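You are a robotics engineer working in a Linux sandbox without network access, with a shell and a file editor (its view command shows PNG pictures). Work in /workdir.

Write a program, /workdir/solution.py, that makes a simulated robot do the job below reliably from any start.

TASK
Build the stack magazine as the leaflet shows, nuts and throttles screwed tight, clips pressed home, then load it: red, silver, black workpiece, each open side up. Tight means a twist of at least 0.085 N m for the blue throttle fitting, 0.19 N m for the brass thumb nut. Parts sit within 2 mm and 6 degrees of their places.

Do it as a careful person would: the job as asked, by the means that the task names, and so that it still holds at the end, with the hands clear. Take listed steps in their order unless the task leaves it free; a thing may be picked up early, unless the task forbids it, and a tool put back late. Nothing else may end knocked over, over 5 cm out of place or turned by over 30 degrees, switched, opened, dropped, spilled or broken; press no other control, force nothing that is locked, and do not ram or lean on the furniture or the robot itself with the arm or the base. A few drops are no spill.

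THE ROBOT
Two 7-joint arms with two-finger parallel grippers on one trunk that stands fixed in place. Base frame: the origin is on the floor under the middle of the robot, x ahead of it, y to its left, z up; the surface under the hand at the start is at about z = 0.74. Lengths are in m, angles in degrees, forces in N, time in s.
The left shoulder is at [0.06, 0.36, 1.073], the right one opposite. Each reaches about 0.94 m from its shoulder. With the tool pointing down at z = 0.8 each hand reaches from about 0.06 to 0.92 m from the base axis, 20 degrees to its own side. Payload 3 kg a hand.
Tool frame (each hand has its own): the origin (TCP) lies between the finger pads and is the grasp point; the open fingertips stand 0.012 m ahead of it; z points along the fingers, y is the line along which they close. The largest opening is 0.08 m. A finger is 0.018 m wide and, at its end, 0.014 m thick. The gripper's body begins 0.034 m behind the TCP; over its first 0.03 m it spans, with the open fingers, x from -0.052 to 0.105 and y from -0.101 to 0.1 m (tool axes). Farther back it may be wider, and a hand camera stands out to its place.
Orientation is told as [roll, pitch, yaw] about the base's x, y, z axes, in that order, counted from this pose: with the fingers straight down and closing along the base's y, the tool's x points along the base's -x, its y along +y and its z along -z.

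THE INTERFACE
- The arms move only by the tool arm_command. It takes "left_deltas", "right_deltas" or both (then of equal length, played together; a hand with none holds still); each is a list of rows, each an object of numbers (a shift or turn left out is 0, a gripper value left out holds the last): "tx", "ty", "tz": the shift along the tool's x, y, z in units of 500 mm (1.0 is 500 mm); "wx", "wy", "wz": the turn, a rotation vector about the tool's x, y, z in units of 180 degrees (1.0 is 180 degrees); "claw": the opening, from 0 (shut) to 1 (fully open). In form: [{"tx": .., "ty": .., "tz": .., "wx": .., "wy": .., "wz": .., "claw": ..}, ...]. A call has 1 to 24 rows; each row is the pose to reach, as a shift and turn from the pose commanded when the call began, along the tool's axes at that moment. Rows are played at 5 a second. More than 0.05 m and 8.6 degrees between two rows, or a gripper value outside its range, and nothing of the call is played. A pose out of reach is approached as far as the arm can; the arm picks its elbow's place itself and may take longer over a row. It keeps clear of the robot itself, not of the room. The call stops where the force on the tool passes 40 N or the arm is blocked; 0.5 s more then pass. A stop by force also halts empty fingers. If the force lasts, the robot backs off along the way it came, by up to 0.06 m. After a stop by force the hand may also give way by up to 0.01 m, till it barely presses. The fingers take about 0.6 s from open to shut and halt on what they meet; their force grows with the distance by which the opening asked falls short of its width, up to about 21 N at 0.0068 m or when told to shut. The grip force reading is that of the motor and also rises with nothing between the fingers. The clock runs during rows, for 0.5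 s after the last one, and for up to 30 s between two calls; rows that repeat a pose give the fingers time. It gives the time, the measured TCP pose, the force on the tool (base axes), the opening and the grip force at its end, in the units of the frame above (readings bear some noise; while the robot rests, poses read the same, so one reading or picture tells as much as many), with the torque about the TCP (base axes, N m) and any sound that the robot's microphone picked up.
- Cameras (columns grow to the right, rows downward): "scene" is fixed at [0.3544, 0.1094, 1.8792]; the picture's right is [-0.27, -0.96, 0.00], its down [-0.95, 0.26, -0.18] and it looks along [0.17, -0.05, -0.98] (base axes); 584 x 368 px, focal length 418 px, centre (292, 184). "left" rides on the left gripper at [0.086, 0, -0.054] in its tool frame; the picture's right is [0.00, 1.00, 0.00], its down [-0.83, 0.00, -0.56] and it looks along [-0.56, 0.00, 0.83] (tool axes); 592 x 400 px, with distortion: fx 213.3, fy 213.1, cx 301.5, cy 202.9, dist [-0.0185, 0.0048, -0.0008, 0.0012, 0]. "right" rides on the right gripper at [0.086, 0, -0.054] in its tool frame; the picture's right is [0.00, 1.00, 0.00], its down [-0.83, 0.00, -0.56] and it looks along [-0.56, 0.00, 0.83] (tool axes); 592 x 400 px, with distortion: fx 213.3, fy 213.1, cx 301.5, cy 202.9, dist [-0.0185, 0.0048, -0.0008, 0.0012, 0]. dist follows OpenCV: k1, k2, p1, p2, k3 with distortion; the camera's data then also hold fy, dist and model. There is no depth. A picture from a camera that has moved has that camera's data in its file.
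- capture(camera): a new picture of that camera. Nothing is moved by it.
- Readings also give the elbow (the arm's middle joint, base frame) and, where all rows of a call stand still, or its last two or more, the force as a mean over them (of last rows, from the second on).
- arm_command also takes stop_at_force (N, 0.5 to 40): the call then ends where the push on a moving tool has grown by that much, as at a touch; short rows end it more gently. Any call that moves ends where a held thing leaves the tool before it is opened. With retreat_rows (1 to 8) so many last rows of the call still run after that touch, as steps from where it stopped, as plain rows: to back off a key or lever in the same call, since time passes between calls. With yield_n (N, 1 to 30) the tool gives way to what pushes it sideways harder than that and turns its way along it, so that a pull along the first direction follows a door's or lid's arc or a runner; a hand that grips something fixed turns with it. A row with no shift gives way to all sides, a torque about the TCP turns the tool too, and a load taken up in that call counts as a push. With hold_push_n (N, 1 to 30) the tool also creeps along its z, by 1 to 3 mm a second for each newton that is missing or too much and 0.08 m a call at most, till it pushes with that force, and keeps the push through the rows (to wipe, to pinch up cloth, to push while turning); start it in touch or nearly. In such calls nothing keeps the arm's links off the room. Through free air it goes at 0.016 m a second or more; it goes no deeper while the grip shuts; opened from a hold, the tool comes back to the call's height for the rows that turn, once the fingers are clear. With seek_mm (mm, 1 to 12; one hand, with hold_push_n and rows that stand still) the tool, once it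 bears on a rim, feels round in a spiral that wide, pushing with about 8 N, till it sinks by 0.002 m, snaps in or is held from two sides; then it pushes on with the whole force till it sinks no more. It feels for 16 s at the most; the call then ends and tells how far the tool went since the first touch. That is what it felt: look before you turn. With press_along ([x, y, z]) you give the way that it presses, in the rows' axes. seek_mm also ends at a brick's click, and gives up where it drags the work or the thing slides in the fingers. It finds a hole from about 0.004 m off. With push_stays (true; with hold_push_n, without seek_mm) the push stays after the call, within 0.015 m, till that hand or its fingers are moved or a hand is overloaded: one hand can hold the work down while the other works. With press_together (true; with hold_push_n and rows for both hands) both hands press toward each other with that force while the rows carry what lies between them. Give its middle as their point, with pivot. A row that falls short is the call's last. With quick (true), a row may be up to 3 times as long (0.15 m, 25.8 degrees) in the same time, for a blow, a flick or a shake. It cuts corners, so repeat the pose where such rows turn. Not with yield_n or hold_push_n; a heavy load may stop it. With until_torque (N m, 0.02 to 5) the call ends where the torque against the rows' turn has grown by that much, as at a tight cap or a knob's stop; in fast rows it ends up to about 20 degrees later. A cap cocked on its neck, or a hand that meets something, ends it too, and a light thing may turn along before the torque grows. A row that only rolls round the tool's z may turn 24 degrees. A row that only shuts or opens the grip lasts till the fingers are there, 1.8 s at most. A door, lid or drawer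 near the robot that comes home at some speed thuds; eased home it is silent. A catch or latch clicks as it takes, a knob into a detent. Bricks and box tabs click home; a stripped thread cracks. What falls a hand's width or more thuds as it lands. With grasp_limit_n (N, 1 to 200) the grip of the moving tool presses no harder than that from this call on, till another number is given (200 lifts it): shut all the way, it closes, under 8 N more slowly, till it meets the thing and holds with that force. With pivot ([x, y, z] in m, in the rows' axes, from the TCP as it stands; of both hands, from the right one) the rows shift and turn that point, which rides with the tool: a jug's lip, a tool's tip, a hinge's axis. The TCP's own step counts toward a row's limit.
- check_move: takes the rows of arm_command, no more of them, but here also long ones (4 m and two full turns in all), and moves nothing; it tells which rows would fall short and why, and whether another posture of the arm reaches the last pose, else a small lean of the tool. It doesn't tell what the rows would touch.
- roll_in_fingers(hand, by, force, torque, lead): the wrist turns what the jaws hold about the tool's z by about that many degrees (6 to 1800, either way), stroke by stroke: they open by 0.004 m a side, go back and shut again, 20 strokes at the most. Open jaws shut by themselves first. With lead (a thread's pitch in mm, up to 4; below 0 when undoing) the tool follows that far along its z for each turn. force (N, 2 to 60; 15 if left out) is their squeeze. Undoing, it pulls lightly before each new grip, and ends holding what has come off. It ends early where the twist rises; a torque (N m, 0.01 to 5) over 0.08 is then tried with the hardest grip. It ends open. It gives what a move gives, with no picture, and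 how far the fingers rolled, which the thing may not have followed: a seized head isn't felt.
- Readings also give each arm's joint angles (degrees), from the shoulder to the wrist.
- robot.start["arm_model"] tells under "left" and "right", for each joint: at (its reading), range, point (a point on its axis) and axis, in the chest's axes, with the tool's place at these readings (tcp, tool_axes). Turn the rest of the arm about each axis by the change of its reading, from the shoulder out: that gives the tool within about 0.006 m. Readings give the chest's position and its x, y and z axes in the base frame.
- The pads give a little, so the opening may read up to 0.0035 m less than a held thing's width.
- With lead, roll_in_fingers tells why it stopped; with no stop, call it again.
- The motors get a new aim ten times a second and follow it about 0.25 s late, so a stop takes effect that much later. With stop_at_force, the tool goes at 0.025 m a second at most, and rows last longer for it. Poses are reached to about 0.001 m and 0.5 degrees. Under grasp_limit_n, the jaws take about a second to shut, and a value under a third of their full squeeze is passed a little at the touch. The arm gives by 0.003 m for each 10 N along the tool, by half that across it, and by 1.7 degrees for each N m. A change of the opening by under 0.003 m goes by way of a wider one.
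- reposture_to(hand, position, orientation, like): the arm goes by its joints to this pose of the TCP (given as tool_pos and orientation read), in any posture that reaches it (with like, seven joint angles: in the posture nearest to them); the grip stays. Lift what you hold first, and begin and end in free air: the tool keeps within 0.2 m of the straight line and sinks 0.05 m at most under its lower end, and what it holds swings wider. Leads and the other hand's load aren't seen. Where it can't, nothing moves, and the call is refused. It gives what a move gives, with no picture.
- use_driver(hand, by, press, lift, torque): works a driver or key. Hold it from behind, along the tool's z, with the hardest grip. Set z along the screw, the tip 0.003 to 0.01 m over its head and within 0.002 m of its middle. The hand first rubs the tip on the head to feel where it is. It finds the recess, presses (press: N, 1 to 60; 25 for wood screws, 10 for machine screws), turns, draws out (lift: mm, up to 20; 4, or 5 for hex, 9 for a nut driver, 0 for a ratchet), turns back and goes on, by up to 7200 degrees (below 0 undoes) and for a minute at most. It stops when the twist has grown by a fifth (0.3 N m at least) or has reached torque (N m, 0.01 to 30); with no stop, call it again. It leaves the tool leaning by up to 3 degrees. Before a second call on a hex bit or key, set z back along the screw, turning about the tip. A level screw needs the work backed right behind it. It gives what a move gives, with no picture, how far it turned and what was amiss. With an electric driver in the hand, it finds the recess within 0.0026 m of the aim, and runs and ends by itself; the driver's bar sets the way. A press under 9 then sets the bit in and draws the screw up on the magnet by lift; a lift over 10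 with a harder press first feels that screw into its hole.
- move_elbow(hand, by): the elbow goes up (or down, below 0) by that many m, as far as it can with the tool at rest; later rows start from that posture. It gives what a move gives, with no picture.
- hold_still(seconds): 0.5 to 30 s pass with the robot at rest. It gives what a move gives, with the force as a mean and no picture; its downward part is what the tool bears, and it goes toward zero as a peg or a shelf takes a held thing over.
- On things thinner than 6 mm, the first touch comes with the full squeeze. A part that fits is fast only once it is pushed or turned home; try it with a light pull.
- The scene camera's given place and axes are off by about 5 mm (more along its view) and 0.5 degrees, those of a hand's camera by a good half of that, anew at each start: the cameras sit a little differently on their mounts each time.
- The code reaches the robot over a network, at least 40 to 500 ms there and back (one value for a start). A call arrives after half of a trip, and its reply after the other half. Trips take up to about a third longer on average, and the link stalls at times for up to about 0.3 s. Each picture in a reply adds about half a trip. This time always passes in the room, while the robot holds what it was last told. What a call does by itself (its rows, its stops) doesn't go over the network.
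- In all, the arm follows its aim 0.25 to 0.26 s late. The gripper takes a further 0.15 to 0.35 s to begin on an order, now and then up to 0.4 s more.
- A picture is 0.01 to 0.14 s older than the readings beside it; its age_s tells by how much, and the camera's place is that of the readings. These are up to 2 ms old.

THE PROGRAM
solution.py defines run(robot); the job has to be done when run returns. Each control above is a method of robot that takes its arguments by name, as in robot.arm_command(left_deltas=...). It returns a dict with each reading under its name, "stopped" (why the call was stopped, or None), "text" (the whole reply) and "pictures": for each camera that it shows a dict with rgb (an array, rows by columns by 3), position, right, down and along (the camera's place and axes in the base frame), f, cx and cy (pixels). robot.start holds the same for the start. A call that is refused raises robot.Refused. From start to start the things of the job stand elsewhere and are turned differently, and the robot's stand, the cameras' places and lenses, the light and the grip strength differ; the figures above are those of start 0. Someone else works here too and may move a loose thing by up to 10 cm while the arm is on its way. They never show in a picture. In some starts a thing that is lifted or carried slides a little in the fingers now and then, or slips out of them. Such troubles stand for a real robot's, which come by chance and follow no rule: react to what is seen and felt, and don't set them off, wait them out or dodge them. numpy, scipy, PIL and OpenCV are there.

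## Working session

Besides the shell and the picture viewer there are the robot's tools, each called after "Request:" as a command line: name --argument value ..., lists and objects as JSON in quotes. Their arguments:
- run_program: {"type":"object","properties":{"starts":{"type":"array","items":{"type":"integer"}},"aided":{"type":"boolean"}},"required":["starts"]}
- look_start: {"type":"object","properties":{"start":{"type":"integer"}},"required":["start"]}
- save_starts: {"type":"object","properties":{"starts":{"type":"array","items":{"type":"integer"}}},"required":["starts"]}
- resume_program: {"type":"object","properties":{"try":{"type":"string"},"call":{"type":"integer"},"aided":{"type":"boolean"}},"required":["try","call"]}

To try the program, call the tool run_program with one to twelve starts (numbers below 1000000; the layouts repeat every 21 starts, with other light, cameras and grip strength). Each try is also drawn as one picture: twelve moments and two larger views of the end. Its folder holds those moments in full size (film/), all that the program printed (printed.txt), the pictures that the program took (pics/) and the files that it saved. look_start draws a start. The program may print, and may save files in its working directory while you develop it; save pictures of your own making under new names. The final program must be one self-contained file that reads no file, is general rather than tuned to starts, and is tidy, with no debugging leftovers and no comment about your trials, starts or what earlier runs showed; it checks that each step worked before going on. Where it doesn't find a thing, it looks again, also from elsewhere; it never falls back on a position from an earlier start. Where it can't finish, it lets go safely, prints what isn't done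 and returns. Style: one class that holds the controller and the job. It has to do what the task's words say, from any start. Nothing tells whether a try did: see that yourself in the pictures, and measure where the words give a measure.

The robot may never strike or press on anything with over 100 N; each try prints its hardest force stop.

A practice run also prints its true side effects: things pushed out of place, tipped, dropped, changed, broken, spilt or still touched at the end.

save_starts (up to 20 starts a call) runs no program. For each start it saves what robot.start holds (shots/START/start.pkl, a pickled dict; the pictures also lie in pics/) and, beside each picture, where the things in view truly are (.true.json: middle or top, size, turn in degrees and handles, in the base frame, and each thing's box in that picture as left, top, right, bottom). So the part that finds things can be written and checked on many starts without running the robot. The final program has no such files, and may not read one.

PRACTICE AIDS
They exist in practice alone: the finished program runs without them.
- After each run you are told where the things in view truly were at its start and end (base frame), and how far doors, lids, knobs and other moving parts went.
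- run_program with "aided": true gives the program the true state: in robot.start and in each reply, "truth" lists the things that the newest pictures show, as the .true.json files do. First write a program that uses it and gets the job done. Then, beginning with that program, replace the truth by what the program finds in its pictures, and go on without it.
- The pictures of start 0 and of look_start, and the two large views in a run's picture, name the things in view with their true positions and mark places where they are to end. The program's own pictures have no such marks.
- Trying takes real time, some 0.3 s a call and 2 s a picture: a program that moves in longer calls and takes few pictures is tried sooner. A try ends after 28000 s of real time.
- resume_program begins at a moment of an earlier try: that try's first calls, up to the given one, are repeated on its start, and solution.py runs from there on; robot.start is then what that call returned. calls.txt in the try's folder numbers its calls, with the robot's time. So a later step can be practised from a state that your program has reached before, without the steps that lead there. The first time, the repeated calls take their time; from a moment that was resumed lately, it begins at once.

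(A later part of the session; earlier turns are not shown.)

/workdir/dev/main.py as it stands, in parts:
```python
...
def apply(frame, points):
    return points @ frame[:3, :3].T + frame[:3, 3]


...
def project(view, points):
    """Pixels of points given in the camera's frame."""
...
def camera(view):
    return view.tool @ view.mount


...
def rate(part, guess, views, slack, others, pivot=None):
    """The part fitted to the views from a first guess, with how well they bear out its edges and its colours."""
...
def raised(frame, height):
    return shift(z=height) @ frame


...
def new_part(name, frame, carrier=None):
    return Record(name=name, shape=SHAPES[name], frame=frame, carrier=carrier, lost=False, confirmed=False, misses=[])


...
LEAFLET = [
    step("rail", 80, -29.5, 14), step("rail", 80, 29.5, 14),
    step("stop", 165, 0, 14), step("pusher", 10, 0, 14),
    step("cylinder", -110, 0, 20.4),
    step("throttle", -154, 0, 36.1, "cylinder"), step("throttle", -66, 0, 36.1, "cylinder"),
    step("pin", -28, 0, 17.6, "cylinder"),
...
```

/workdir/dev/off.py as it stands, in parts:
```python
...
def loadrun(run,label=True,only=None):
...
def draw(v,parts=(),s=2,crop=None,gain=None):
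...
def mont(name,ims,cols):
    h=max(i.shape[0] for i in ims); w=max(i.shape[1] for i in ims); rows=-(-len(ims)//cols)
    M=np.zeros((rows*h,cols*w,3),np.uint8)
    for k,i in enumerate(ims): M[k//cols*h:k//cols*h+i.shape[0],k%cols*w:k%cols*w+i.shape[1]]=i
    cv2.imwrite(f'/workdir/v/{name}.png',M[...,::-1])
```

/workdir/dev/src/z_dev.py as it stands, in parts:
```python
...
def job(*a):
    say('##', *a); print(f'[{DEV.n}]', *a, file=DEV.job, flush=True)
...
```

View /workdir/v/m.png

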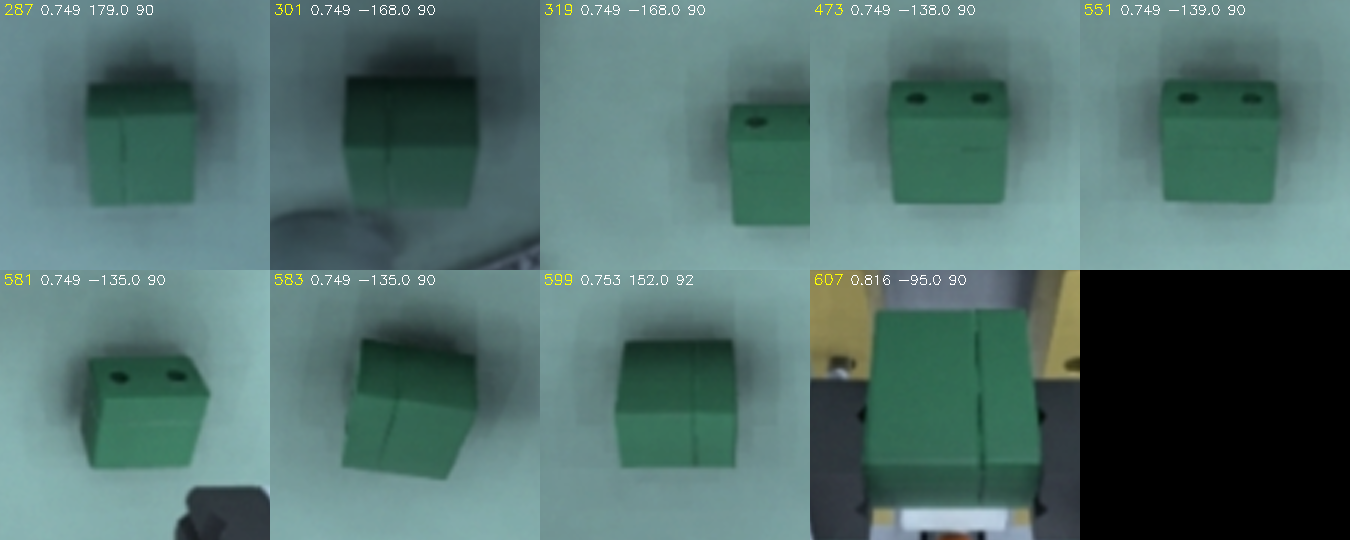

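```bash
cd /workdir/dev; export OMP_NUM_THREADS=1 OPENBLAS_NUM_THREADS=1; cat > t3.py <<'E'
from off import *
import re
ims=[]
for s in (45,47,50,54,58):
    run=f'021_start{s}'; J=open(f'../runs/{run}/job.txt').read()
    for n,name in re.findall(r'\[(\d+)\]\s+inspect (\w+ workpiece)',J):
        D,V=loadrun(run,only=[int(n)]); v=V[0]
        plate=[F for nm,F in v.parts if nm=='plate'][0]; st=[q for q in LEAFLET if q.name==name][0]
        out=[]
        for rise in np.arange(-.004,.03,.004):
            f=raised(plate@st.seat,rise); t=rate(new_part(name,f),f,[v],(1.5,1.5,1,4,4,0),[])
            out.append(f'{(t.frame-plate@st.seat)[2,3]*1e3:.0f}:{t.support:.2f}/{t.colour:.1f}')
        print(s,name[:3],' '.join(out))
        p=project(v,apply(inv(camera(v)),(plate@st.seat)[:3,3]+[0,0,.05])).astype(int); x0,y0=np.clip(p-65,0,[460,270])
        if s in (45,47): ims.append(draw(v,[],3,(x0,y0,x0+130,y0+130)))
mont('m',ims,3)
E
python t3.py
```

```text
45 red -4:0.33/1.0 0:0.35/1.0 4:0.32/1.0 9:0.26/1.0 13:0.38/1.0 17:0.60/1.0 20:0.69/1.0 23:0.60/1.0 28:0.39/1.0
45 sil -4:0.26/1.0 -0:0.24/1.0 4:0.23/1.0 8:0.31/1.0 12:0.29/1.0 16:0.30/1.0 20:0.26/1.0 24:0.22/1.0 28:0.16/1.0
45 bla -4:0.27/0.6 0:0.24/0.6 4:0.31/0.6 8:0.27/0.6 12:0.26/0.6 16:0.22/0.6 20:0.23/0.5 24:0.23/0.5 29:0.22/0.5
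47 red -4:0.45/1.0 -0:0.60/1.0 3:0.49/1.0 8:0.42/0.9 12:0.41/0.9 16:0.45/0.9 21:0.60/0.9 24:0.66/0.9 27:0.59/0.8
47 sil -4:0.34/0.9 -0:0.33/0.9 4:0.30/0.9 8:0.27/0.9 12:0.27/0.9 16:0.27/0.9 19:0.25/0.9 23:0.15/0.9 28:0.22/0.9
47 bla -1:0.55/0.8 0:0.78/0.8 2:0.59/0.8 8:0.27/0.7 11:0.30/0.7 17:0.22/0.6 20:0.49/0.6 22:0.30/0.6 27:0.14/0.5
50 red -4:0.26/1.0 1:0.33/1.0 4:0.46/1.0 8:0.47/1.0 12:0.42/0.9 17:0.44/0.9 21:0.63/0.8 23:0.60/0.8 27:0.30/0.8
50 sil -4:0.35/1.0 -0:0.40/1.0 3:0.29/1.0 7:0.29/1.0 11:0.22/1.0 15:0.18/1.0 19:0.18/1.0 24:0.12/1.0 28:0.11/1.0
50 bla -2:0.65/0.9 -0:0.76/0.9 1:0.55/0.8 8:0.23/0.8 12:0.26/0.7 18:0.28/0.7 20:0.45/0.6 22:0.25/0.6 28:0.12/0.6
54 red -4:0.34/1.0 -0:0.28/1.0 4:0.29/1.0 9:0.35/1.0 12:0.43/0.9 16:0.44/0.9 21:0.64/0.9 23:0.56/0.9 27:0.31/0.8
54 sil -4:0.53/0.8 -0:0.44/0.8 4:0.55/0.8 7:0.34/0.8 11:0.31/0.8 15:0.30/0.8 19:0.23/0.8 23:0.19/0.8 28:0.15/0.9
54 bla -4:0.42/1.0 -0:0.40/1.0 4:0.21/0.9 8:0.24/0.8 12:0.29/0.8 15:0.19/0.8 21:0.46/0.7 22:0.32/0.7 27:0.12/0.6
58 red -4:0.35/1.0 0:0.41/1.0 4:0.39/1.0 8:0.39/0.9 12:0.33/0.9 16:0.40/0.9 21:0.53/0.9 23:0.61/0.9 27:0.44/0.8
58 sil -4:0.46/1.0 0:0.50/1.0 4:0.53/1.0 7:0.31/1.0 12:0.27/1.0 15:0.31/1.0 19:0.28/1.0 23:0.17/1.0 27:0.24/1.0
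58 bla -1:0.58/0.9 0:0.80/0.9 2:0.67/0.9 8:0.26/0.8 11:0.26/0.8 18:0.30/0.7 20:0.48/0.7 22:0.27/0.6 28:0.12/0.6
```

View /workdir/v/m.png

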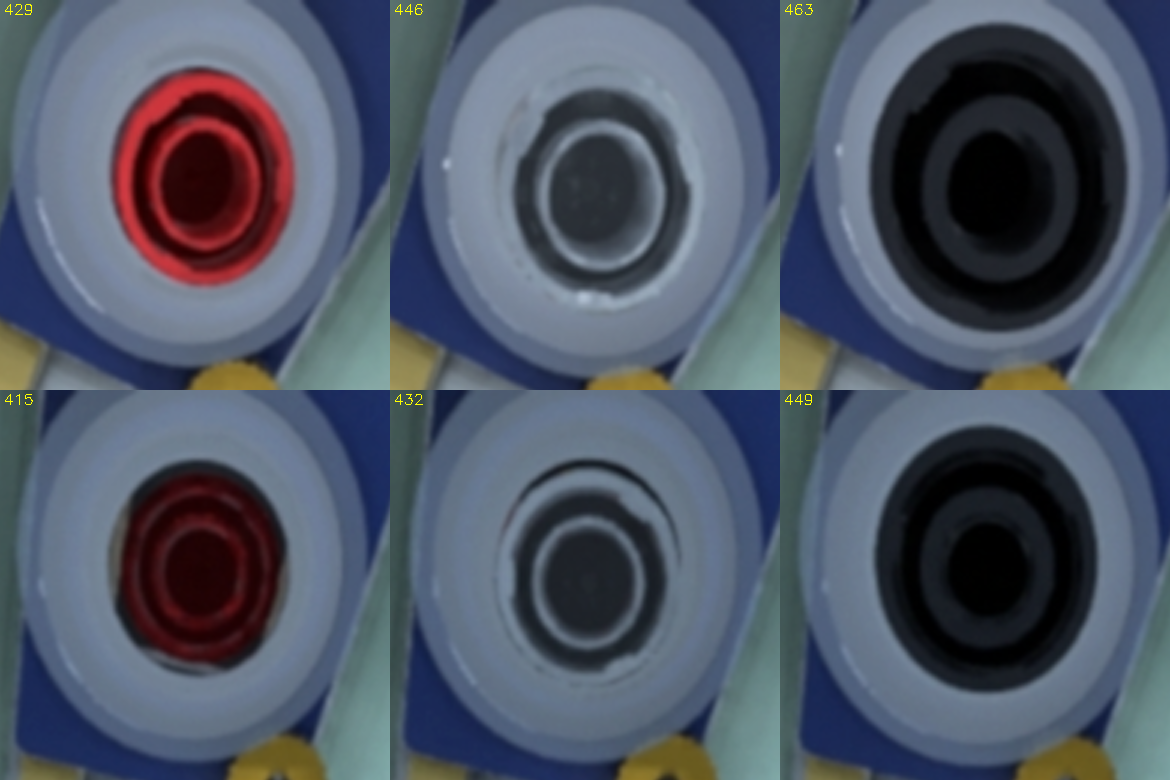

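```bash
cd /workdir; wc -l dev/src/*.py
```

```text
  248 dev/src/a_geom.py
  282 dev/src/b_see.py
  425 dev/src/c_plan.py
  710 dev/src/d_job.py
  122 dev/src/z_dev.py
 1787 total
```

```bash
cd /workdir/dev; cat src/a_geom.py
```

```text
"""Builds the stack magazine of the leaflet and loads it, guided by the two hand cameras and by touch."""
import re
from contextlib import suppress
from functools import cache
from itertools import product
from types import SimpleNamespace as Record

import cv2
import numpy as np
from numpy.linalg import inv, norm
from scipy.optimize import linprog
from scipy.spatial.transform import Rotation

MM = 1e-3
AXES = np.eye(3)
UP = AXES[2]
HANDS = ("left", "right")
TABLE = 0.74
DOWN = np.diag([-1.0, 1.0, -1.0, 1.0])


# ---------------------------------------------------------------- poses (4 x 4, in m and degrees)

def pose(point=(0, 0, 0), rotation=AXES):
    result = np.eye(4)
    result[:3, :3], result[:3, 3] = rotation, point
    return result


def shift(x=0.0, y=0.0, z=0.0):
    return pose((x, y, z))


def turn(axis, degrees):
    return pose(rotation=Rotation.from_euler(axis, degrees, degrees=True).as_matrix())


def twist(step):
    return pose(step[:3], Rotation.from_rotvec(step[3:]).as_matrix())


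def untwist(frame):
    return np.r_[frame[:3, 3], Rotation.from_matrix(frame[:3, :3]).as_rotvec()]


def apply(frame, points):
    return points @ frame[:3, :3].T + frame[:3, 3]


def heading(frame):
    return np.degrees(np.arctan2(frame[1, 0] - frame[0, 1], frame[0, 0] + frame[1, 1]))


def angle(frame):
    return np.degrees(norm(untwist(frame)[3:]))


def distance(first, second):
    """How far apart two frames lie, seen from above."""
    return norm((first - second)[:2, 3])


def wrap(degrees, period=360):
    return (degrees + period / 2) % period - period / 2


MOUNT = pose((0.086, 0, -0.0537), Rotation.from_matrix([[0, -0.827, -0.562], [1, 0, 0], [0, -0.562, 0.827]]).as_matrix())


# ---------------------------------------------------------------- shapes (given in mm)

def solid(form, low, high, colour, axis=2, sharp=1.0):
    low, high = np.array(low) * MM, np.array(high) * MM
    return Record(form=form, low=np.minimum(low, high), high=np.maximum(low, high), colour=colour, axis=axis,
                  sharp=sharp)


def box(x0, x1, y0, y1, z0, z1, colour=None, sharp=1.0):
    return solid("box", (x0, y0, z0), (x1, y1, z1), colour, sharp=sharp)


def rod(x, y, radius, z0, z1, colour, sharp=1.0):
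    return solid("rod", (x - radius, y - radius, z0), (x + radius, y + radius, z1), colour, sharp=sharp)


def bar(x0, x1, z, radius, colour, sharp=1.0):
    return solid("rod", (x0, -radius, z - radius), (x1, radius, z + radius), colour, 0, sharp)


def ring(x, y, z, radius, colour=None, sharp=1.0):
    """The rim of a hole or of a spot on a level face."""
    return solid("ring", (x - radius, y - radius, z), (x + radius, y + radius, z), colour, sharp=sharp)


def moved(shape, frame):
    """The shape shifted by a frame that is turned by whole half turns at most."""
    corners = [apply(frame, np.array([s.low, s.high])) for s in shape]
    return [Record(**{**vars(s), "low": ends.min(0), "high": ends.max(0)}) for s, ends in zip(shape, corners)]


def outline(shape, eye, step):
    """Points on the edges that face the eye, with their tangents and their worth for a fit."""
    found = []

    def line(a, b, worth):
        length = norm(b - a)
        count, inset = int(length / step + 1.37), min(0.0012 / length, 0.3)
        along = inset + (np.arange(count) + 0.5) / count * (1 - 2 * inset)
        found.append((a + along[:, None] * (b - a), np.tile((b - a) / length, (count, 1)), np.full(count, worth)))

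    for s in shape:
        middle, half = (s.low + s.high) / 2, (s.high - s.low) / 2
        if s.form == "box":
            for k, a, b in product(range(3), (-1, 1), (-1, 1)):
                i, j = (k + 1) % 3, (k + 2) % 3
                edge = middle + AXES[i] * half * a + AXES[j] * half * b
                sight = (eye - edge) / norm(eye - edge)
                facing = sight[i] * a, sight[j] * b
                if max(facing) > 0.06:
                    line(edge - AXES[k] * half, edge + AXES[k] * half, s.sharp * (0.4 if min(facing) > 0 else 1))
            continue
        k, i, j = s.axis, (s.axis + 1) % 3, (s.axis + 2) % 3
        phase = np.linspace(0, 2 * np.pi, max(int(2 * np.pi * half[i] / step), 12), endpoint=False)
        spokes = np.outer(np.cos(phase), AXES[i]) + np.outer(np.sin(phase), AXES[j])
        for end in (1,) if s.form == "ring" else (-1, 1):
            rim = middle + AXES[k] * half * end + half[i] * spokes
            cap, side = (eye - rim)[:, k] * end > 0, np.sum((eye - rim) * spokes, 1) > 0
            worth = cap if s.form == "ring" else np.where(cap & side, 0.4, cap | side)
            found.append((rim, np.cross(AXES[k], spokes), worth * s.sharp))
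        across = (eye - middle) * (1 - AXES[k])
        if s.form == "rod" and norm(across) > 1.3 * half[i]:
            near, across = half[i] / norm(across), across / norm(across)
            for side in (-1, 1):
                edge = middle + half[i] * (near * across + side * np.sqrt(1 - near ** 2) * np.cross(AXES[k], across))
                line(edge - AXES[k] * half, edge + AXES[k] * half, s.sharp)
    points, tangents, worth = (np.concatenate(column) for column in zip(*found))
    return points[worth > 0], tangents[worth > 0], worth[worth > 0]


def trace(shape, origin, rays):
    """How many lengths of each ray lie before the shape (inf if it misses), and which solid it meets."""
    rays = np.where(np.abs(rays) < 1e-12, 1e-12, rays)
    depth, which = np.full(len(rays), np.inf), np.full(len(rays), -1)
    for index, s in enumerate(shape):
        if s.form == "ring" and not s.colour:
            continue
        skin = np.array([1e-4, 1e-4, -1e-4 if s.form == "ring" else 1e-4])
        a, b = (s.low + skin - origin) / rays, (s.high - skin - origin) / rays
        enter, leave = np.minimum(a, b).max(1), np.maximum(a, b).min(1)
        if s.form != "box":
            plane = [(s.axis + 1) % 3, (s.axis + 2) % 3]
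            offset, slope = (origin - (s.low + s.high) / 2)[..., plane], rays[:, plane]
            radius = (s.high - s.low)[plane[0]] / 2 - 1e-4
            square, mixed = np.sum(slope * slope, 1), np.sum(slope * offset, 1)
            spread = mixed ** 2 - square * (np.sum(offset * offset, -1) - radius ** 2)
            root = np.sqrt(np.maximum(spread, 0))
            enter = np.maximum(enter, (-mixed - root) / square)
            leave = np.where(spread > 0, np.minimum(leave, (-mixed + root) / square), -1)
        hit = (leave > enter) & (leave > 0) & (enter <= depth)
        depth[hit], which[hit] = enter[hit], index
    return depth, which


def hidden(shape, eye, points):
    rays = points - eye
    return trace(shape, eye, rays)[0] < 1 - 0.0006 / norm(rays, axis=1)


def gripper(gap):
    """The fingers at this opening and the body behind them, in the tool frame."""
    shape = [box(-36, 33, -101, 101, -90, -35.5)]
    for side in (-1, 1):
        for inner, outer, half, z0, z1 in ((-2.5, 15.5, 10.5, -12, 13), (2, 22, 11.5, -25, -12), (4, 28, 12.5, -40, -25)):
            shape.append(box(-half, half, side * (gap * 500 + inner), side * (gap * 500 + outer), z0, z1))
    return shape


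def plate_shape():
    shape = [box(-180, 180, -48, 48, 3.5, 13.2, "grey"), box(-168.3, -165.8, -8.7, 8.7, 13.2, 26.5, "black")]
    for u in (-154, -66):
        shape.append(box(u - 8.7, u + 8.7, -11.8, 11.8, 13.2, 20.2, "black"))
        shape += [box(u - 8.7, u + 8.7, side * 11.8, side * 14.7, 13.2, 30, "black") for side in (-1, 1)]
    for side in (-1, 1):
        shape += [rod(80 + side * 38, side * 29.5, 2.7, 13.2, 60.5, "grey", 0.5),
                  rod(80 - side * 38, side * 29.5, 2.7, 13.2, 22, "grey", 0.5),
                  rod(165, side * 18, 2.1, 13.2, 20.7, "grey", 0.5)]
    return shape


SHAPES = {
    "plate": plate_shape(),
    "holder": [box(-190, 60, -24, 24, 0, 13.8, "teal"), bar(-47, 47, 25, 9, "grey")],
    "rail": [box(-74.5, 74.5, -8, 8, 0, 27, "gold"), ring(-38, 0, 27, 3.4), ring(38, 0, 27, 3.4)],
    "stop": [box(-9, 9, -27.8, 27.8, 0, 24, "red"), rod(0, -7, 1.8, 24, 30.5, "grey"), rod(0, 7, 1.8, 24, 30.5, "grey")],
    "pusher": [box(-25.7, 48, -20.5, 20.5, 0, 21.5, "grey"), box(-48, -25.7, -20.5, 20.5, 0, 13.2, "grey"),
               ring(-38, 0, 13.2, 3.4, "black")],
    "cylinder": [box(-55, -33, -11, 11, 0, 22, "grey"), box(33, 55, -11, 11, 0, 22, "grey"), bar(-33, 33, 11, 9, "grey"),
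                 bar(55, 74, 11, 2.8, "grey", 0.5), box(74, 90, -7, 7, 8, 14.4, "grey"), ring(82, 0, 14.4, 3.5),
                 ring(-44, 0, 22, 4.9), ring(44, 0, 22, 4.9)],
    "throttle": [rod(0, 0, 4.5, 0, 6, "grey", 0.5), rod(0, 0, 8, 6, 20, "grey", 0.5), rod(0, 0, 7.5, 20, 32.2, "black"),
                 rod(0, 0, 6.4, 32.2, 35, "blue"), ring(0, 0, 35, 2.2)],
    "pin": [rod(0, 0, 6.8, 17.5, 31, "orange"), rod(0, 0, 2.6, 0, 17.5, "grey", 0.5)],
    "sensor": [box(-7.7, 7.7, -12.6, 12.6, 0, 24.3, "green"), bar(-11, -7.7, 14.5, 6, "black", 0.5),
               *(box(x, x + 2.7, -half, half, 24, 24.5, "grey", 0) for x, half in ((-3.7, 1.5), (-1, 2.8), (1.7, 4.1)))],
    "reed": [box(-5.6, 5.6, -11.6, 11.6, 13.3, 22.4, "black"), box(-5.6, 5.6, 9, 11.9, 0, 13.3, "black", 0.5),
             box(-5.6, 5.6, -11.9, -9, 0, 13.3, "black", 0.5), ring(0, 0, 22.9, 1.9, "brass")],
    "bridge": [box(-51, 51, -39, 39, 0, 7.7, "navy"), rod(0, 0, 29, 7.7, 20, "navy"), ring(0, 0, 20, 25.5, "any"),
               ring(38, 29.5, 7.7, 3.6), ring(-38, -29.5, 7.7, 3.6)],
    "nut": [rod(0, 0, 12.1, 9, 21, "brass"), rod(0, 0, 7.6, 0, 9, "brass"), ring(0, 0, 21, 3.2)],
    "tube": [rod(0, 0, 24.8, 0, 70, "clear"), ring(0, 0, 70, 21.6)],
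    **{f"{name} workpiece": [rod(0, 0, 19.8, 0, 25, colour), ring(0, 0, 25, 16.9)]
       for name, colour in (("red", "red"), ("silver", "grey"), ("black", "black"))},
}


# ---------------------------------------------------------------- pictures

def project(view, points):
    """Pixels of points given in the camera's frame."""
    depth = np.maximum(points[..., 2], 1e-4)
    x, y = np.clip(points[..., 0] / depth, -3, 3), np.clip(points[..., 1] / depth, -3, 3)
    k1, k2, p1, p2, k3 = view.dist
    r2 = x * x + y * y
    gain = 1 + r2 * (k1 + r2 * (k2 + r2 * k3))
    return np.stack([view.fx * (x * gain + 2 * p1 * x * y + p2 * (r2 + 2 * x * x)) + view.cx,
                     view.fy * (y * gain + p1 * (r2 + 2 * y * y) + 2 * p2 * x * y) + view.cy], -1)


def sample(image, pixels, smooth=cv2.INTER_LINEAR):
    pixels = pixels.astype(np.float32)
    return cv2.remap(image, pixels[..., 0], pixels[..., 1], smooth, borderMode=cv2.BORDER_REPLICATE)


def find_edges(view, pixels, normals, reach):
    """The offset along each normal of the best colour edge near it, and that edge's contrast."""
    steps = np.arange(-reach - 1.5, reach + 1.51, 0.5)
    lines = pixels[:, None] + steps[None, :, None] * normals[:, None]
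    along = (normals[:, ::-1] * [1, -1])[:, None]
    profile = sum(sample(view.image, lines + k * along, cv2.INTER_CUBIC) for k in (-1, 0, 1)) / 3
    slope, steps = (profile[:, 3:] - profile[:, :-3]) / 1.5, (steps[4:-1] + steps[1:-4]) / 2
    light = slope.mean(2)
    contrast = np.sqrt(light ** 2 + 3 * ((slope - light[..., None]) ** 2).sum(2))
    contrast /= profile.mean((1, 2))[:, None] + 0.5 * view.level
    before, here, after = contrast[:, :-2], contrast[:, 1:-1], contrast[:, 2:]
    offsets = steps + 0.25 * (before - after) / np.minimum(before - 2 * here + after, -1e-9)
    merit = np.where((here >= before) & (here > after), here * np.exp(-0.5 * (steps / (0.6 * reach)) ** 2), 0)
    best = np.arange(len(merit)), merit.argmax(1)
    return np.where(merit[best] > 0, offsets[best], 0), np.where(merit[best] > 0, here[best], 0)
```

```bash
cd /workdir/dev; cat src/b_see.py
```

```text
# Log ratios red/green and blue/green and log brightness, all against the table: centre and spread.
PALETTE = [
    ("table", (0.0, 0.0, -0.2), (0.03, 0.03, 0.4)), ("grey", (0.12, 0.11, 0.0), (0.04, 0.04, 0.5)),
    ("black", (0.07, 0.15, -1.8), (0.1, 0.1, 0.4)), ("clear", (-0.01, 0.16, -0.15), (0.035, 0.04, 0.2)),
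    ("teal", (-0.18, 0.19, -0.55), (0.05, 0.04, 0.35)), ("gold", (0.25, -0.43, -0.2), (0.07, 0.1, 0.5)),
    ("brass", (0.36, -0.9, -0.4), (0.09, 0.2, 0.6)), ("orange", (0.72, -0.55, -0.3), (0.12, 0.15, 0.5)),
    ("red", (0.9, 0.04, -0.5), (0.2, 0.08, 0.5)), ("red", (1.8, 0.12, -1.0), (0.45, 0.12, 0.7)),
    ("green", (-0.32, -0.17, -0.55), (0.08, 0.06, 0.4)), ("navy", (-0.16, 0.7, -1.1), (0.12, 0.17, 0.45)),
    ("blue", (-0.8, 0.7, -0.55), (0.25, 0.14, 0.4)),
]
COLOURS = list(dict.fromkeys(name for name, _, _ in PALETTE)) + ["any"]
UNSEEN = COLOURS.index("any")


def camera(view):
    return view.tool @ view.mount


def sight_lines(view, pixels):
    """Rays through the pixels, in the camera's frame."""
    lens = np.array([[view.fx, 0, view.cx], [0, view.fy, view.cy], [0, 0, 1]])
    flat = cv2.undistortPoints(pixels.reshape(-1, 1, 2).astype(float), lens, np.array(view.dist, float))[:, 0]
    return np.c_[flat, np.ones(len(flat))]


def grid(xs, ys):
    return np.stack(np.meshgrid(xs, ys), -1)


def at_height(points, height):
    return np.concatenate([points, np.full(points.shape[:-1] + (1,), height)], -1)


def tones(view):
    light = np.log(view.image + 4)
    return np.dstack([light[..., 0] - light[..., 1], light[..., 2] - light[..., 1], light.mean(2)])


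def table_tone(views):
    """How the green table looks to the camera that took these views."""
    spots, seen = at_height(grid(np.arange(0.4, 0.85, 0.006), np.arange(-0.45, 0.35, 0.006)), TABLE), []
    for view in views:
        pixels = project(view, apply(inv(camera(view)), spots))
        seen.append(sample(tones(view), pixels)[np.all((pixels > 0) & (pixels < [590, 260]), -1)])
    seen = np.concatenate(seen)
    greyness = seen[:, 0] + seen[:, 1]
    tone = np.median(seen[greyness < np.median(greyness)], 0)
    for _ in range(3):
        tone = seen[norm(seen[:, :2] - tone[:2], axis=1) < 0.04].mean(0)
    return tone


def label_colours(view, table):
    """Gives the view a picture of indices into COLOURS; the robot's own fingers count as unseen."""
    tone = (tones(view) - table).astype(np.float32)
    coarse = tone[::4, ::4]
    bare = (norm(coarse[..., :2], axis=-1) < 0.05).astype(np.float32)
    light = cv2.GaussianBlur(coarse[..., 2] * bare, (0, 0), 10) / (cv2.GaussianBlur(bare, (0, 0), 10) + 0.003)
    tone[..., 2] -= cv2.resize(light, tone.shape[1::-1])
    misfit = [np.log1p((((tone - np.float32(centre)) / np.float32(spread)) ** 2).sum(2) / 8) * 5.5 + np.log(spread).sum()
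              for _, centre, spread in PALETTE]
    view.labels = np.uint8([COLOURS.index(name) for name, _, _ in PALETTE])[np.argmin(misfit, 0)]
    rows, columns = view.labels.shape
    rays = sight_lines(view, grid(np.arange(1.5, columns, 4), np.arange(1.5, rows, 4))) @ view.mount[:3, :3].T
    own = np.isfinite(trace(gripper(view.gap), view.mount[:3, 3], rays)[0]).reshape(coarse.shape[:2])
    view.labels[cv2.resize(np.uint8(own), (columns, rows), interpolation=cv2.INTER_NEAREST) > 0] = UNSEEN
    view.labels[[0, -1]] = view.labels[:, [0, 1, -1]] = UNSEEN


def labels_at(view, points):
    local = apply(inv(camera(view)), points)
    return np.where(local[..., 2] > 0.02, sample(view.labels, project(view, local), cv2.INTER_NEAREST), UNSEEN)


def nearest_views(views, frame):
    """The four views that show this place best."""
    spot = frame[None, None, :3, 3] + 0.01 * UP
    showing = [view for view in views if labels_at(view, spot)[0, 0] != UNSEEN]
    return sorted(showing, key=lambda view: norm((inv(camera(view)) @ frame)[:3, 3] * [1.5, 1.5, 1]))[:4]


def colour_map(views, points):
    """For each point the share of the views that show each colour there; near and steep views count most."""
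    votes = np.zeros(points.shape[:2] + (len(COLOURS),), np.float32)
    rows, columns = np.indices(points.shape[:2])
    for view in views:
        offset = camera(view)[:3, 3] - points
        votes[rows, columns, labels_at(view, points)] += offset[..., 2] ** 2 / np.sum(offset ** 2, -1) ** 2.5
    votes[..., UNSEEN] = 0.3
    return votes / votes.sum(2, keepdims=True)


def bounds(shape, frame=np.eye(4)):
    corners = apply(frame, np.array([c for s in shape for c in product(*zip(s.low, s.high))]))
    return corners.min(0), corners.max(0)


def top_view(shape, frame, spots):
    """The colours (-1 beside the shape) and heights that one sees from straight above at these spots."""
    back = inv(frame)
    origins = apply(back, at_height(spots.reshape(-1, 2), 2.0))
    depth, which = trace(shape, origins, np.tile(-back[:3, 2], (len(origins), 1)))
    colours = np.array([COLOURS.index(s.colour or "any") for s in shape] + [-1])
    return colours[which].reshape(spots.shape[:2]), 2.0 - depth.reshape(spots.shape[:2])


def around(frame, reach):
    """The square area of the table round a frame."""
    x, y = frame[:2, 3]
    return x - reach, x + reach, y - reach, y + reach


def match_shape(shape, rest, views, area, period, count, cell, possible):
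    """The best few places of a shape that stands as in `rest`, as (score, pose), among the possible spots of the area."""
    radius = norm(np.abs(bounds(shape, rest)).max(0)[:2])
    ticks = np.arange(-int(radius / cell) - 6, int(radius / cell) + 7) * cell
    colours, heights = top_view(shape, rest, grid(ticks, ticks))
    spots = grid(np.arange(area[0], area[1], cell), np.arange(area[2], area[3], cell))
    shares = colour_map(views, at_height(spots, TABLE + np.median(heights[colours >= 0])))
    apart = cv2.distanceTransform(np.uint8(colours < 0), cv2.DIST_L2, 3) * cell
    border = (apart > 0.003) & (apart < 0.009)
    present = [c for c in np.unique(colours) if 0 <= c < UNSEEN]
    weights = np.sqrt([np.sum(colours == c) for c in present])
    kernels = {c: w / weights.sum() * ((colours == c) / np.sum(colours == c) - 0.6 * border / border.sum())
               for c, w in zip(present, weights)}
    kernels[COLOURS.index("table")] = 0.25 * (border / border.sum() - (colours >= 0) / np.sum(colours >= 0))
    best, yaws = np.full(spots.shape[:2], -1.0), np.zeros(spots.shape[:2])
    for yaw in np.linspace(0, period, max(1, int(np.radians(period) * radius / 0.008)), endpoint=False):
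        spin = cv2.getRotationMatrix2D((len(ticks) // 2,) * 2, -yaw, 1)
        score = sum(cv2.filter2D(shares[..., c], -1, cv2.warpAffine(np.float32(kernel), spin, kernel.shape),
                                 borderType=cv2.BORDER_CONSTANT) for c, kernel in kernels.items())
        yaws[score > best] = yaw
        best = np.maximum(best, score)
    best[~possible(spots)], found = -1, []
    while len(found) < count and best.max() > -1:
        peak = np.unravel_index(best.argmax(), best.shape)
        found.append((best[peak], shift(*spots[peak], TABLE) @ turn("z", yaws[peak]) @ rest))
        best[top_view(shape, found[-1][1], spots)[0] >= 0] = -1
        best[norm(spots - spots[peak], axis=2) < 0.016] = -1
    return found


# ---------------------------------------------------------------- fitting shapes to pictures

def covered(view, points, others):
    """Which of these points (base frame) the hand or other parts hide in the view."""
    eye = camera(view)[:3, 3]
    result = hidden(gripper(view.gap), view.mount[:3, 3], apply(inv(view.tool), points))
    for other in others:
        back = inv(other.frame)
        result |= hidden(other.shape, apply(back, eye), apply(back, points))
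    return result


def edge_errors(view, part, reach, others, pivot):
    """How far the picture's edges lie from the part's, and how that changes as it moves in the pivot's frame."""
    seen = inv(camera(view)) @ part.frame
    eye = inv(seen)[:3, 3]
    if norm(eye) > 0.5:
        return None
    points, tangents, worth = outline(part.shape, eye, max(0.0015, 0.016 * norm(eye)))
    local = apply(seen, points)
    pixels = project(view, local)
    keep = (local[:, 2] > 0.03) & np.all((pixels > 8) & (pixels < np.array(view.image.shape[1::-1]) - 8), 1)
    keep &= ~hidden(part.shape, eye, points) & ~covered(view, apply(part.frame, points), others)
    if np.sum(keep) < 5:
        return None
    points, tangents, worth, local, pixels = points[keep], tangents[keep], worth[keep], local[keep], pixels[keep]
    normals = (project(view, local + 1e-4 * tangents @ seen[:3, :3].T) - pixels)[:, ::-1] * [1, -1]
    normals /= norm(normals, axis=1)[:, None] + 1e-12
    slope = np.stack([np.sum((project(view, local + 1e-5 * a) - pixels) * normals, 1) / 1e-5 for a in AXES], 1)
    offsets, contrast = find_edges(view, pixels, normals, reach)
    weights = worth * np.minimum(contrast / (0.03 if part.name == "tube" else 0.07), 1) ** 2 / (1 + (offsets / (0.25 * reach)) ** 2)
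    own, levers = slope @ (inv(camera(view)) @ pivot)[:3, :3], apply(inv(pivot) @ part.frame, points)
    return Record(offsets=offsets, weights=weights, worth=worth.sum(), by_part=np.c_[own, np.cross(levers, own)],
                  by_mount=-np.c_[slope, np.cross(local, slope)])


def stiffness(slack):
    """The pull back to a first guess that is good to so many mm (x, y, z) and degrees (about x, y, z)."""
    return 2.0 / (np.maximum(slack, 1e-3) * np.repeat([MM, np.radians(1)], 3)) ** 2


def fit(part, views, slack, reaches, others=(), pivot=None):
    """Moves the part's frame onto the edges in the views and returns the share of its outline that was found."""
    pivot = shift(*part.frame[:3, 3]) if pivot is None else pivot
    guess, prior, change = inv(pivot) @ part.frame, stiffness(slack), np.zeros(6)
    found, wanted = 0.0, 0.0
    for reach in reaches:
        matrix, vector, found, wanted = np.diag(prior), -prior * change, 0.0, 0.0
        for errors in filter(None, (edge_errors(view, part, reach, others, pivot) for view in views)):
            matrix += errors.by_part.T @ (errors.by_part * errors.weights[:, None])
            vector += errors.by_part.T @ (errors.offsets * errors.weights)
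            found, wanted = found + errors.weights.sum(), wanted + errors.worth
        change += np.linalg.solve(matrix, vector)
        part.frame = pivot @ twist(change) @ guess
    return found / (wanted + 1)


def calibrate(mounts, parts, views, reaches):
    """Fits both cameras' mounts, together with the places of parts that stand on the table."""
    prior = np.r_[np.tile(stiffness([5, 5, 5, 2, 2, 2]), 2), np.tile(stiffness([5, 5, 0, 0, 0, 8]), len(parts))]
    for reach in reaches:
        matrix, vector = np.diag(prior), np.zeros(len(prior))
        for (index, part), view in product(enumerate(parts), views):
            errors = edge_errors(view, part, reach, (), part.frame)
            if errors:
                own = np.r_[np.arange(6) + 6 * HANDS.index(view.hand), np.arange(6) + 12 + 6 * index]
                change = np.c_[errors.by_mount, errors.by_part]
                matrix[np.ix_(own, own)] += change.T @ (change * errors.weights[:, None])
                vector[own] += change.T @ (errors.offsets * errors.weights)
        steps = np.linalg.solve(matrix, vector).reshape(-1, 6)
        for hand, step in zip(HANDS, steps):
            mounts[hand][:] = mounts[hand] @ twist(step)
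        for part, step in zip(parts, steps[2:]):
            part.frame = part.frame @ twist(step)


def agreement(part, views, others=()):
    """The share of the part that has its own colours in the views (small patches count more), None if out of sight."""
    colours = np.array([COLOURS.index(s.colour or "any") for s in part.shape] + [UNSEEN])
    expected, shown = [], []
    for view in views:
        corners = apply(inv(camera(view)) @ part.frame, np.array(list(product(*zip(*bounds(part.shape))))))
        pixels, size = project(view, corners), np.array(view.labels.shape[::-1])
        low, high = np.clip(pixels.min(0), 0, size - 1).astype(int), np.clip(pixels.max(0), 0, size - 1).astype(int)
        if corners[:, 2].max() < 0.03 or np.any(high <= low):
            continue
        step = int(np.sqrt(np.prod(high - low) / 4000)) + 1
        pixels = grid(np.arange(low[0], high[0], step), np.arange(low[1], high[1], step)).reshape(-1, 2)
        eye = inv(part.frame) @ camera(view)
        rays = sight_lines(view, pixels) @ eye[:3, :3].T
        depth, which = trace(part.shape, eye[:3, 3], rays)
        labels = view.labels[pixels[:, 1], pixels[:, 0]]
        keep = (colours[which] != UNSEEN) & (labels != UNSEEN)
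        keep[keep] = ~covered(view, apply(part.frame, eye[:3, 3] + depth[keep, None] * rays[keep]), others)
        expected += list(colours[which[keep]])
        shown += list(labels[keep])
    if len(expected) < 25:
        return None
    counts = np.bincount(expected)
    weights = 1 / np.sqrt(counts[expected])
    return np.average(np.equal(expected, shown), weights=weights)


def rate(part, guess, views, slack, others, pivot=None):
    """The part fitted to the views from a first guess, with how well they bear out its edges and its colours."""
    trial = Record(name=part.name, shape=part.shape, frame=guess)
    others = [other for other in others if distance(other.frame, guess) < 0.35]
    trial.support = fit(trial, views, slack, (7, 5, 3, 2.5, 2.5), others, pivot)
    trial.colour = agreement(trial, views, others) or 0.0
    trial.merit = trial.support + trial.colour
    return trial


def vanished(part, view, others):
    """Whether the part's place is close and wholly in the picture, and shows nothing of its colours."""
    corners = apply(inv(camera(view)) @ part.frame, np.array(list(product(*zip(*bounds(part.shape))))))
    pixels = project(view, corners)
    if norm(corners.mean(0)) > 0.3 or np.any(pixels < 0) or np.any(pixels > view.labels.shape[::-1]):
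        return False
    share = agreement(part, [view], others)
    return share is not None and share < 0.1


def open_end_found(workpiece, view):
    """The workpiece's frame, turned over if the end that faces the camera is not as the frame has it."""
    flip = shift(z=bounds(workpiece.shape)[1][2]) @ turn("x", 180)
    facing = max((workpiece.frame, workpiece.frame @ flip), key=lambda frame: (inv(frame) @ camera(view))[2, 3])
    rim = Record(name=workpiece.name, shape=workpiece.shape[1:], frame=facing)
    return facing if fit(rim, [view], (0.3, 0.3, 0, 0, 0, 0), (2.5, 2.5)) > 0.25 else facing @ flip


def arrow_skew(sensor, view):
    """Above zero if the white arrow on the sensor's top tapers toward the sensor's +x, below zero if toward its -x."""
    ticks = np.linspace(-0.0065, 0.0065, 40)
    face = apply(inv(camera(view)) @ sensor.frame, at_height(grid(ticks, ticks), 0.0243))
    red = sample(view.image, project(view, face))[..., 0]
    widths = np.sum(red > (np.median(red) + red.max()) / 2, 0) + 1e-9
    return np.average((ticks - np.average(ticks, weights=widths)) ** 3, weights=widths) / MM ** 3
```

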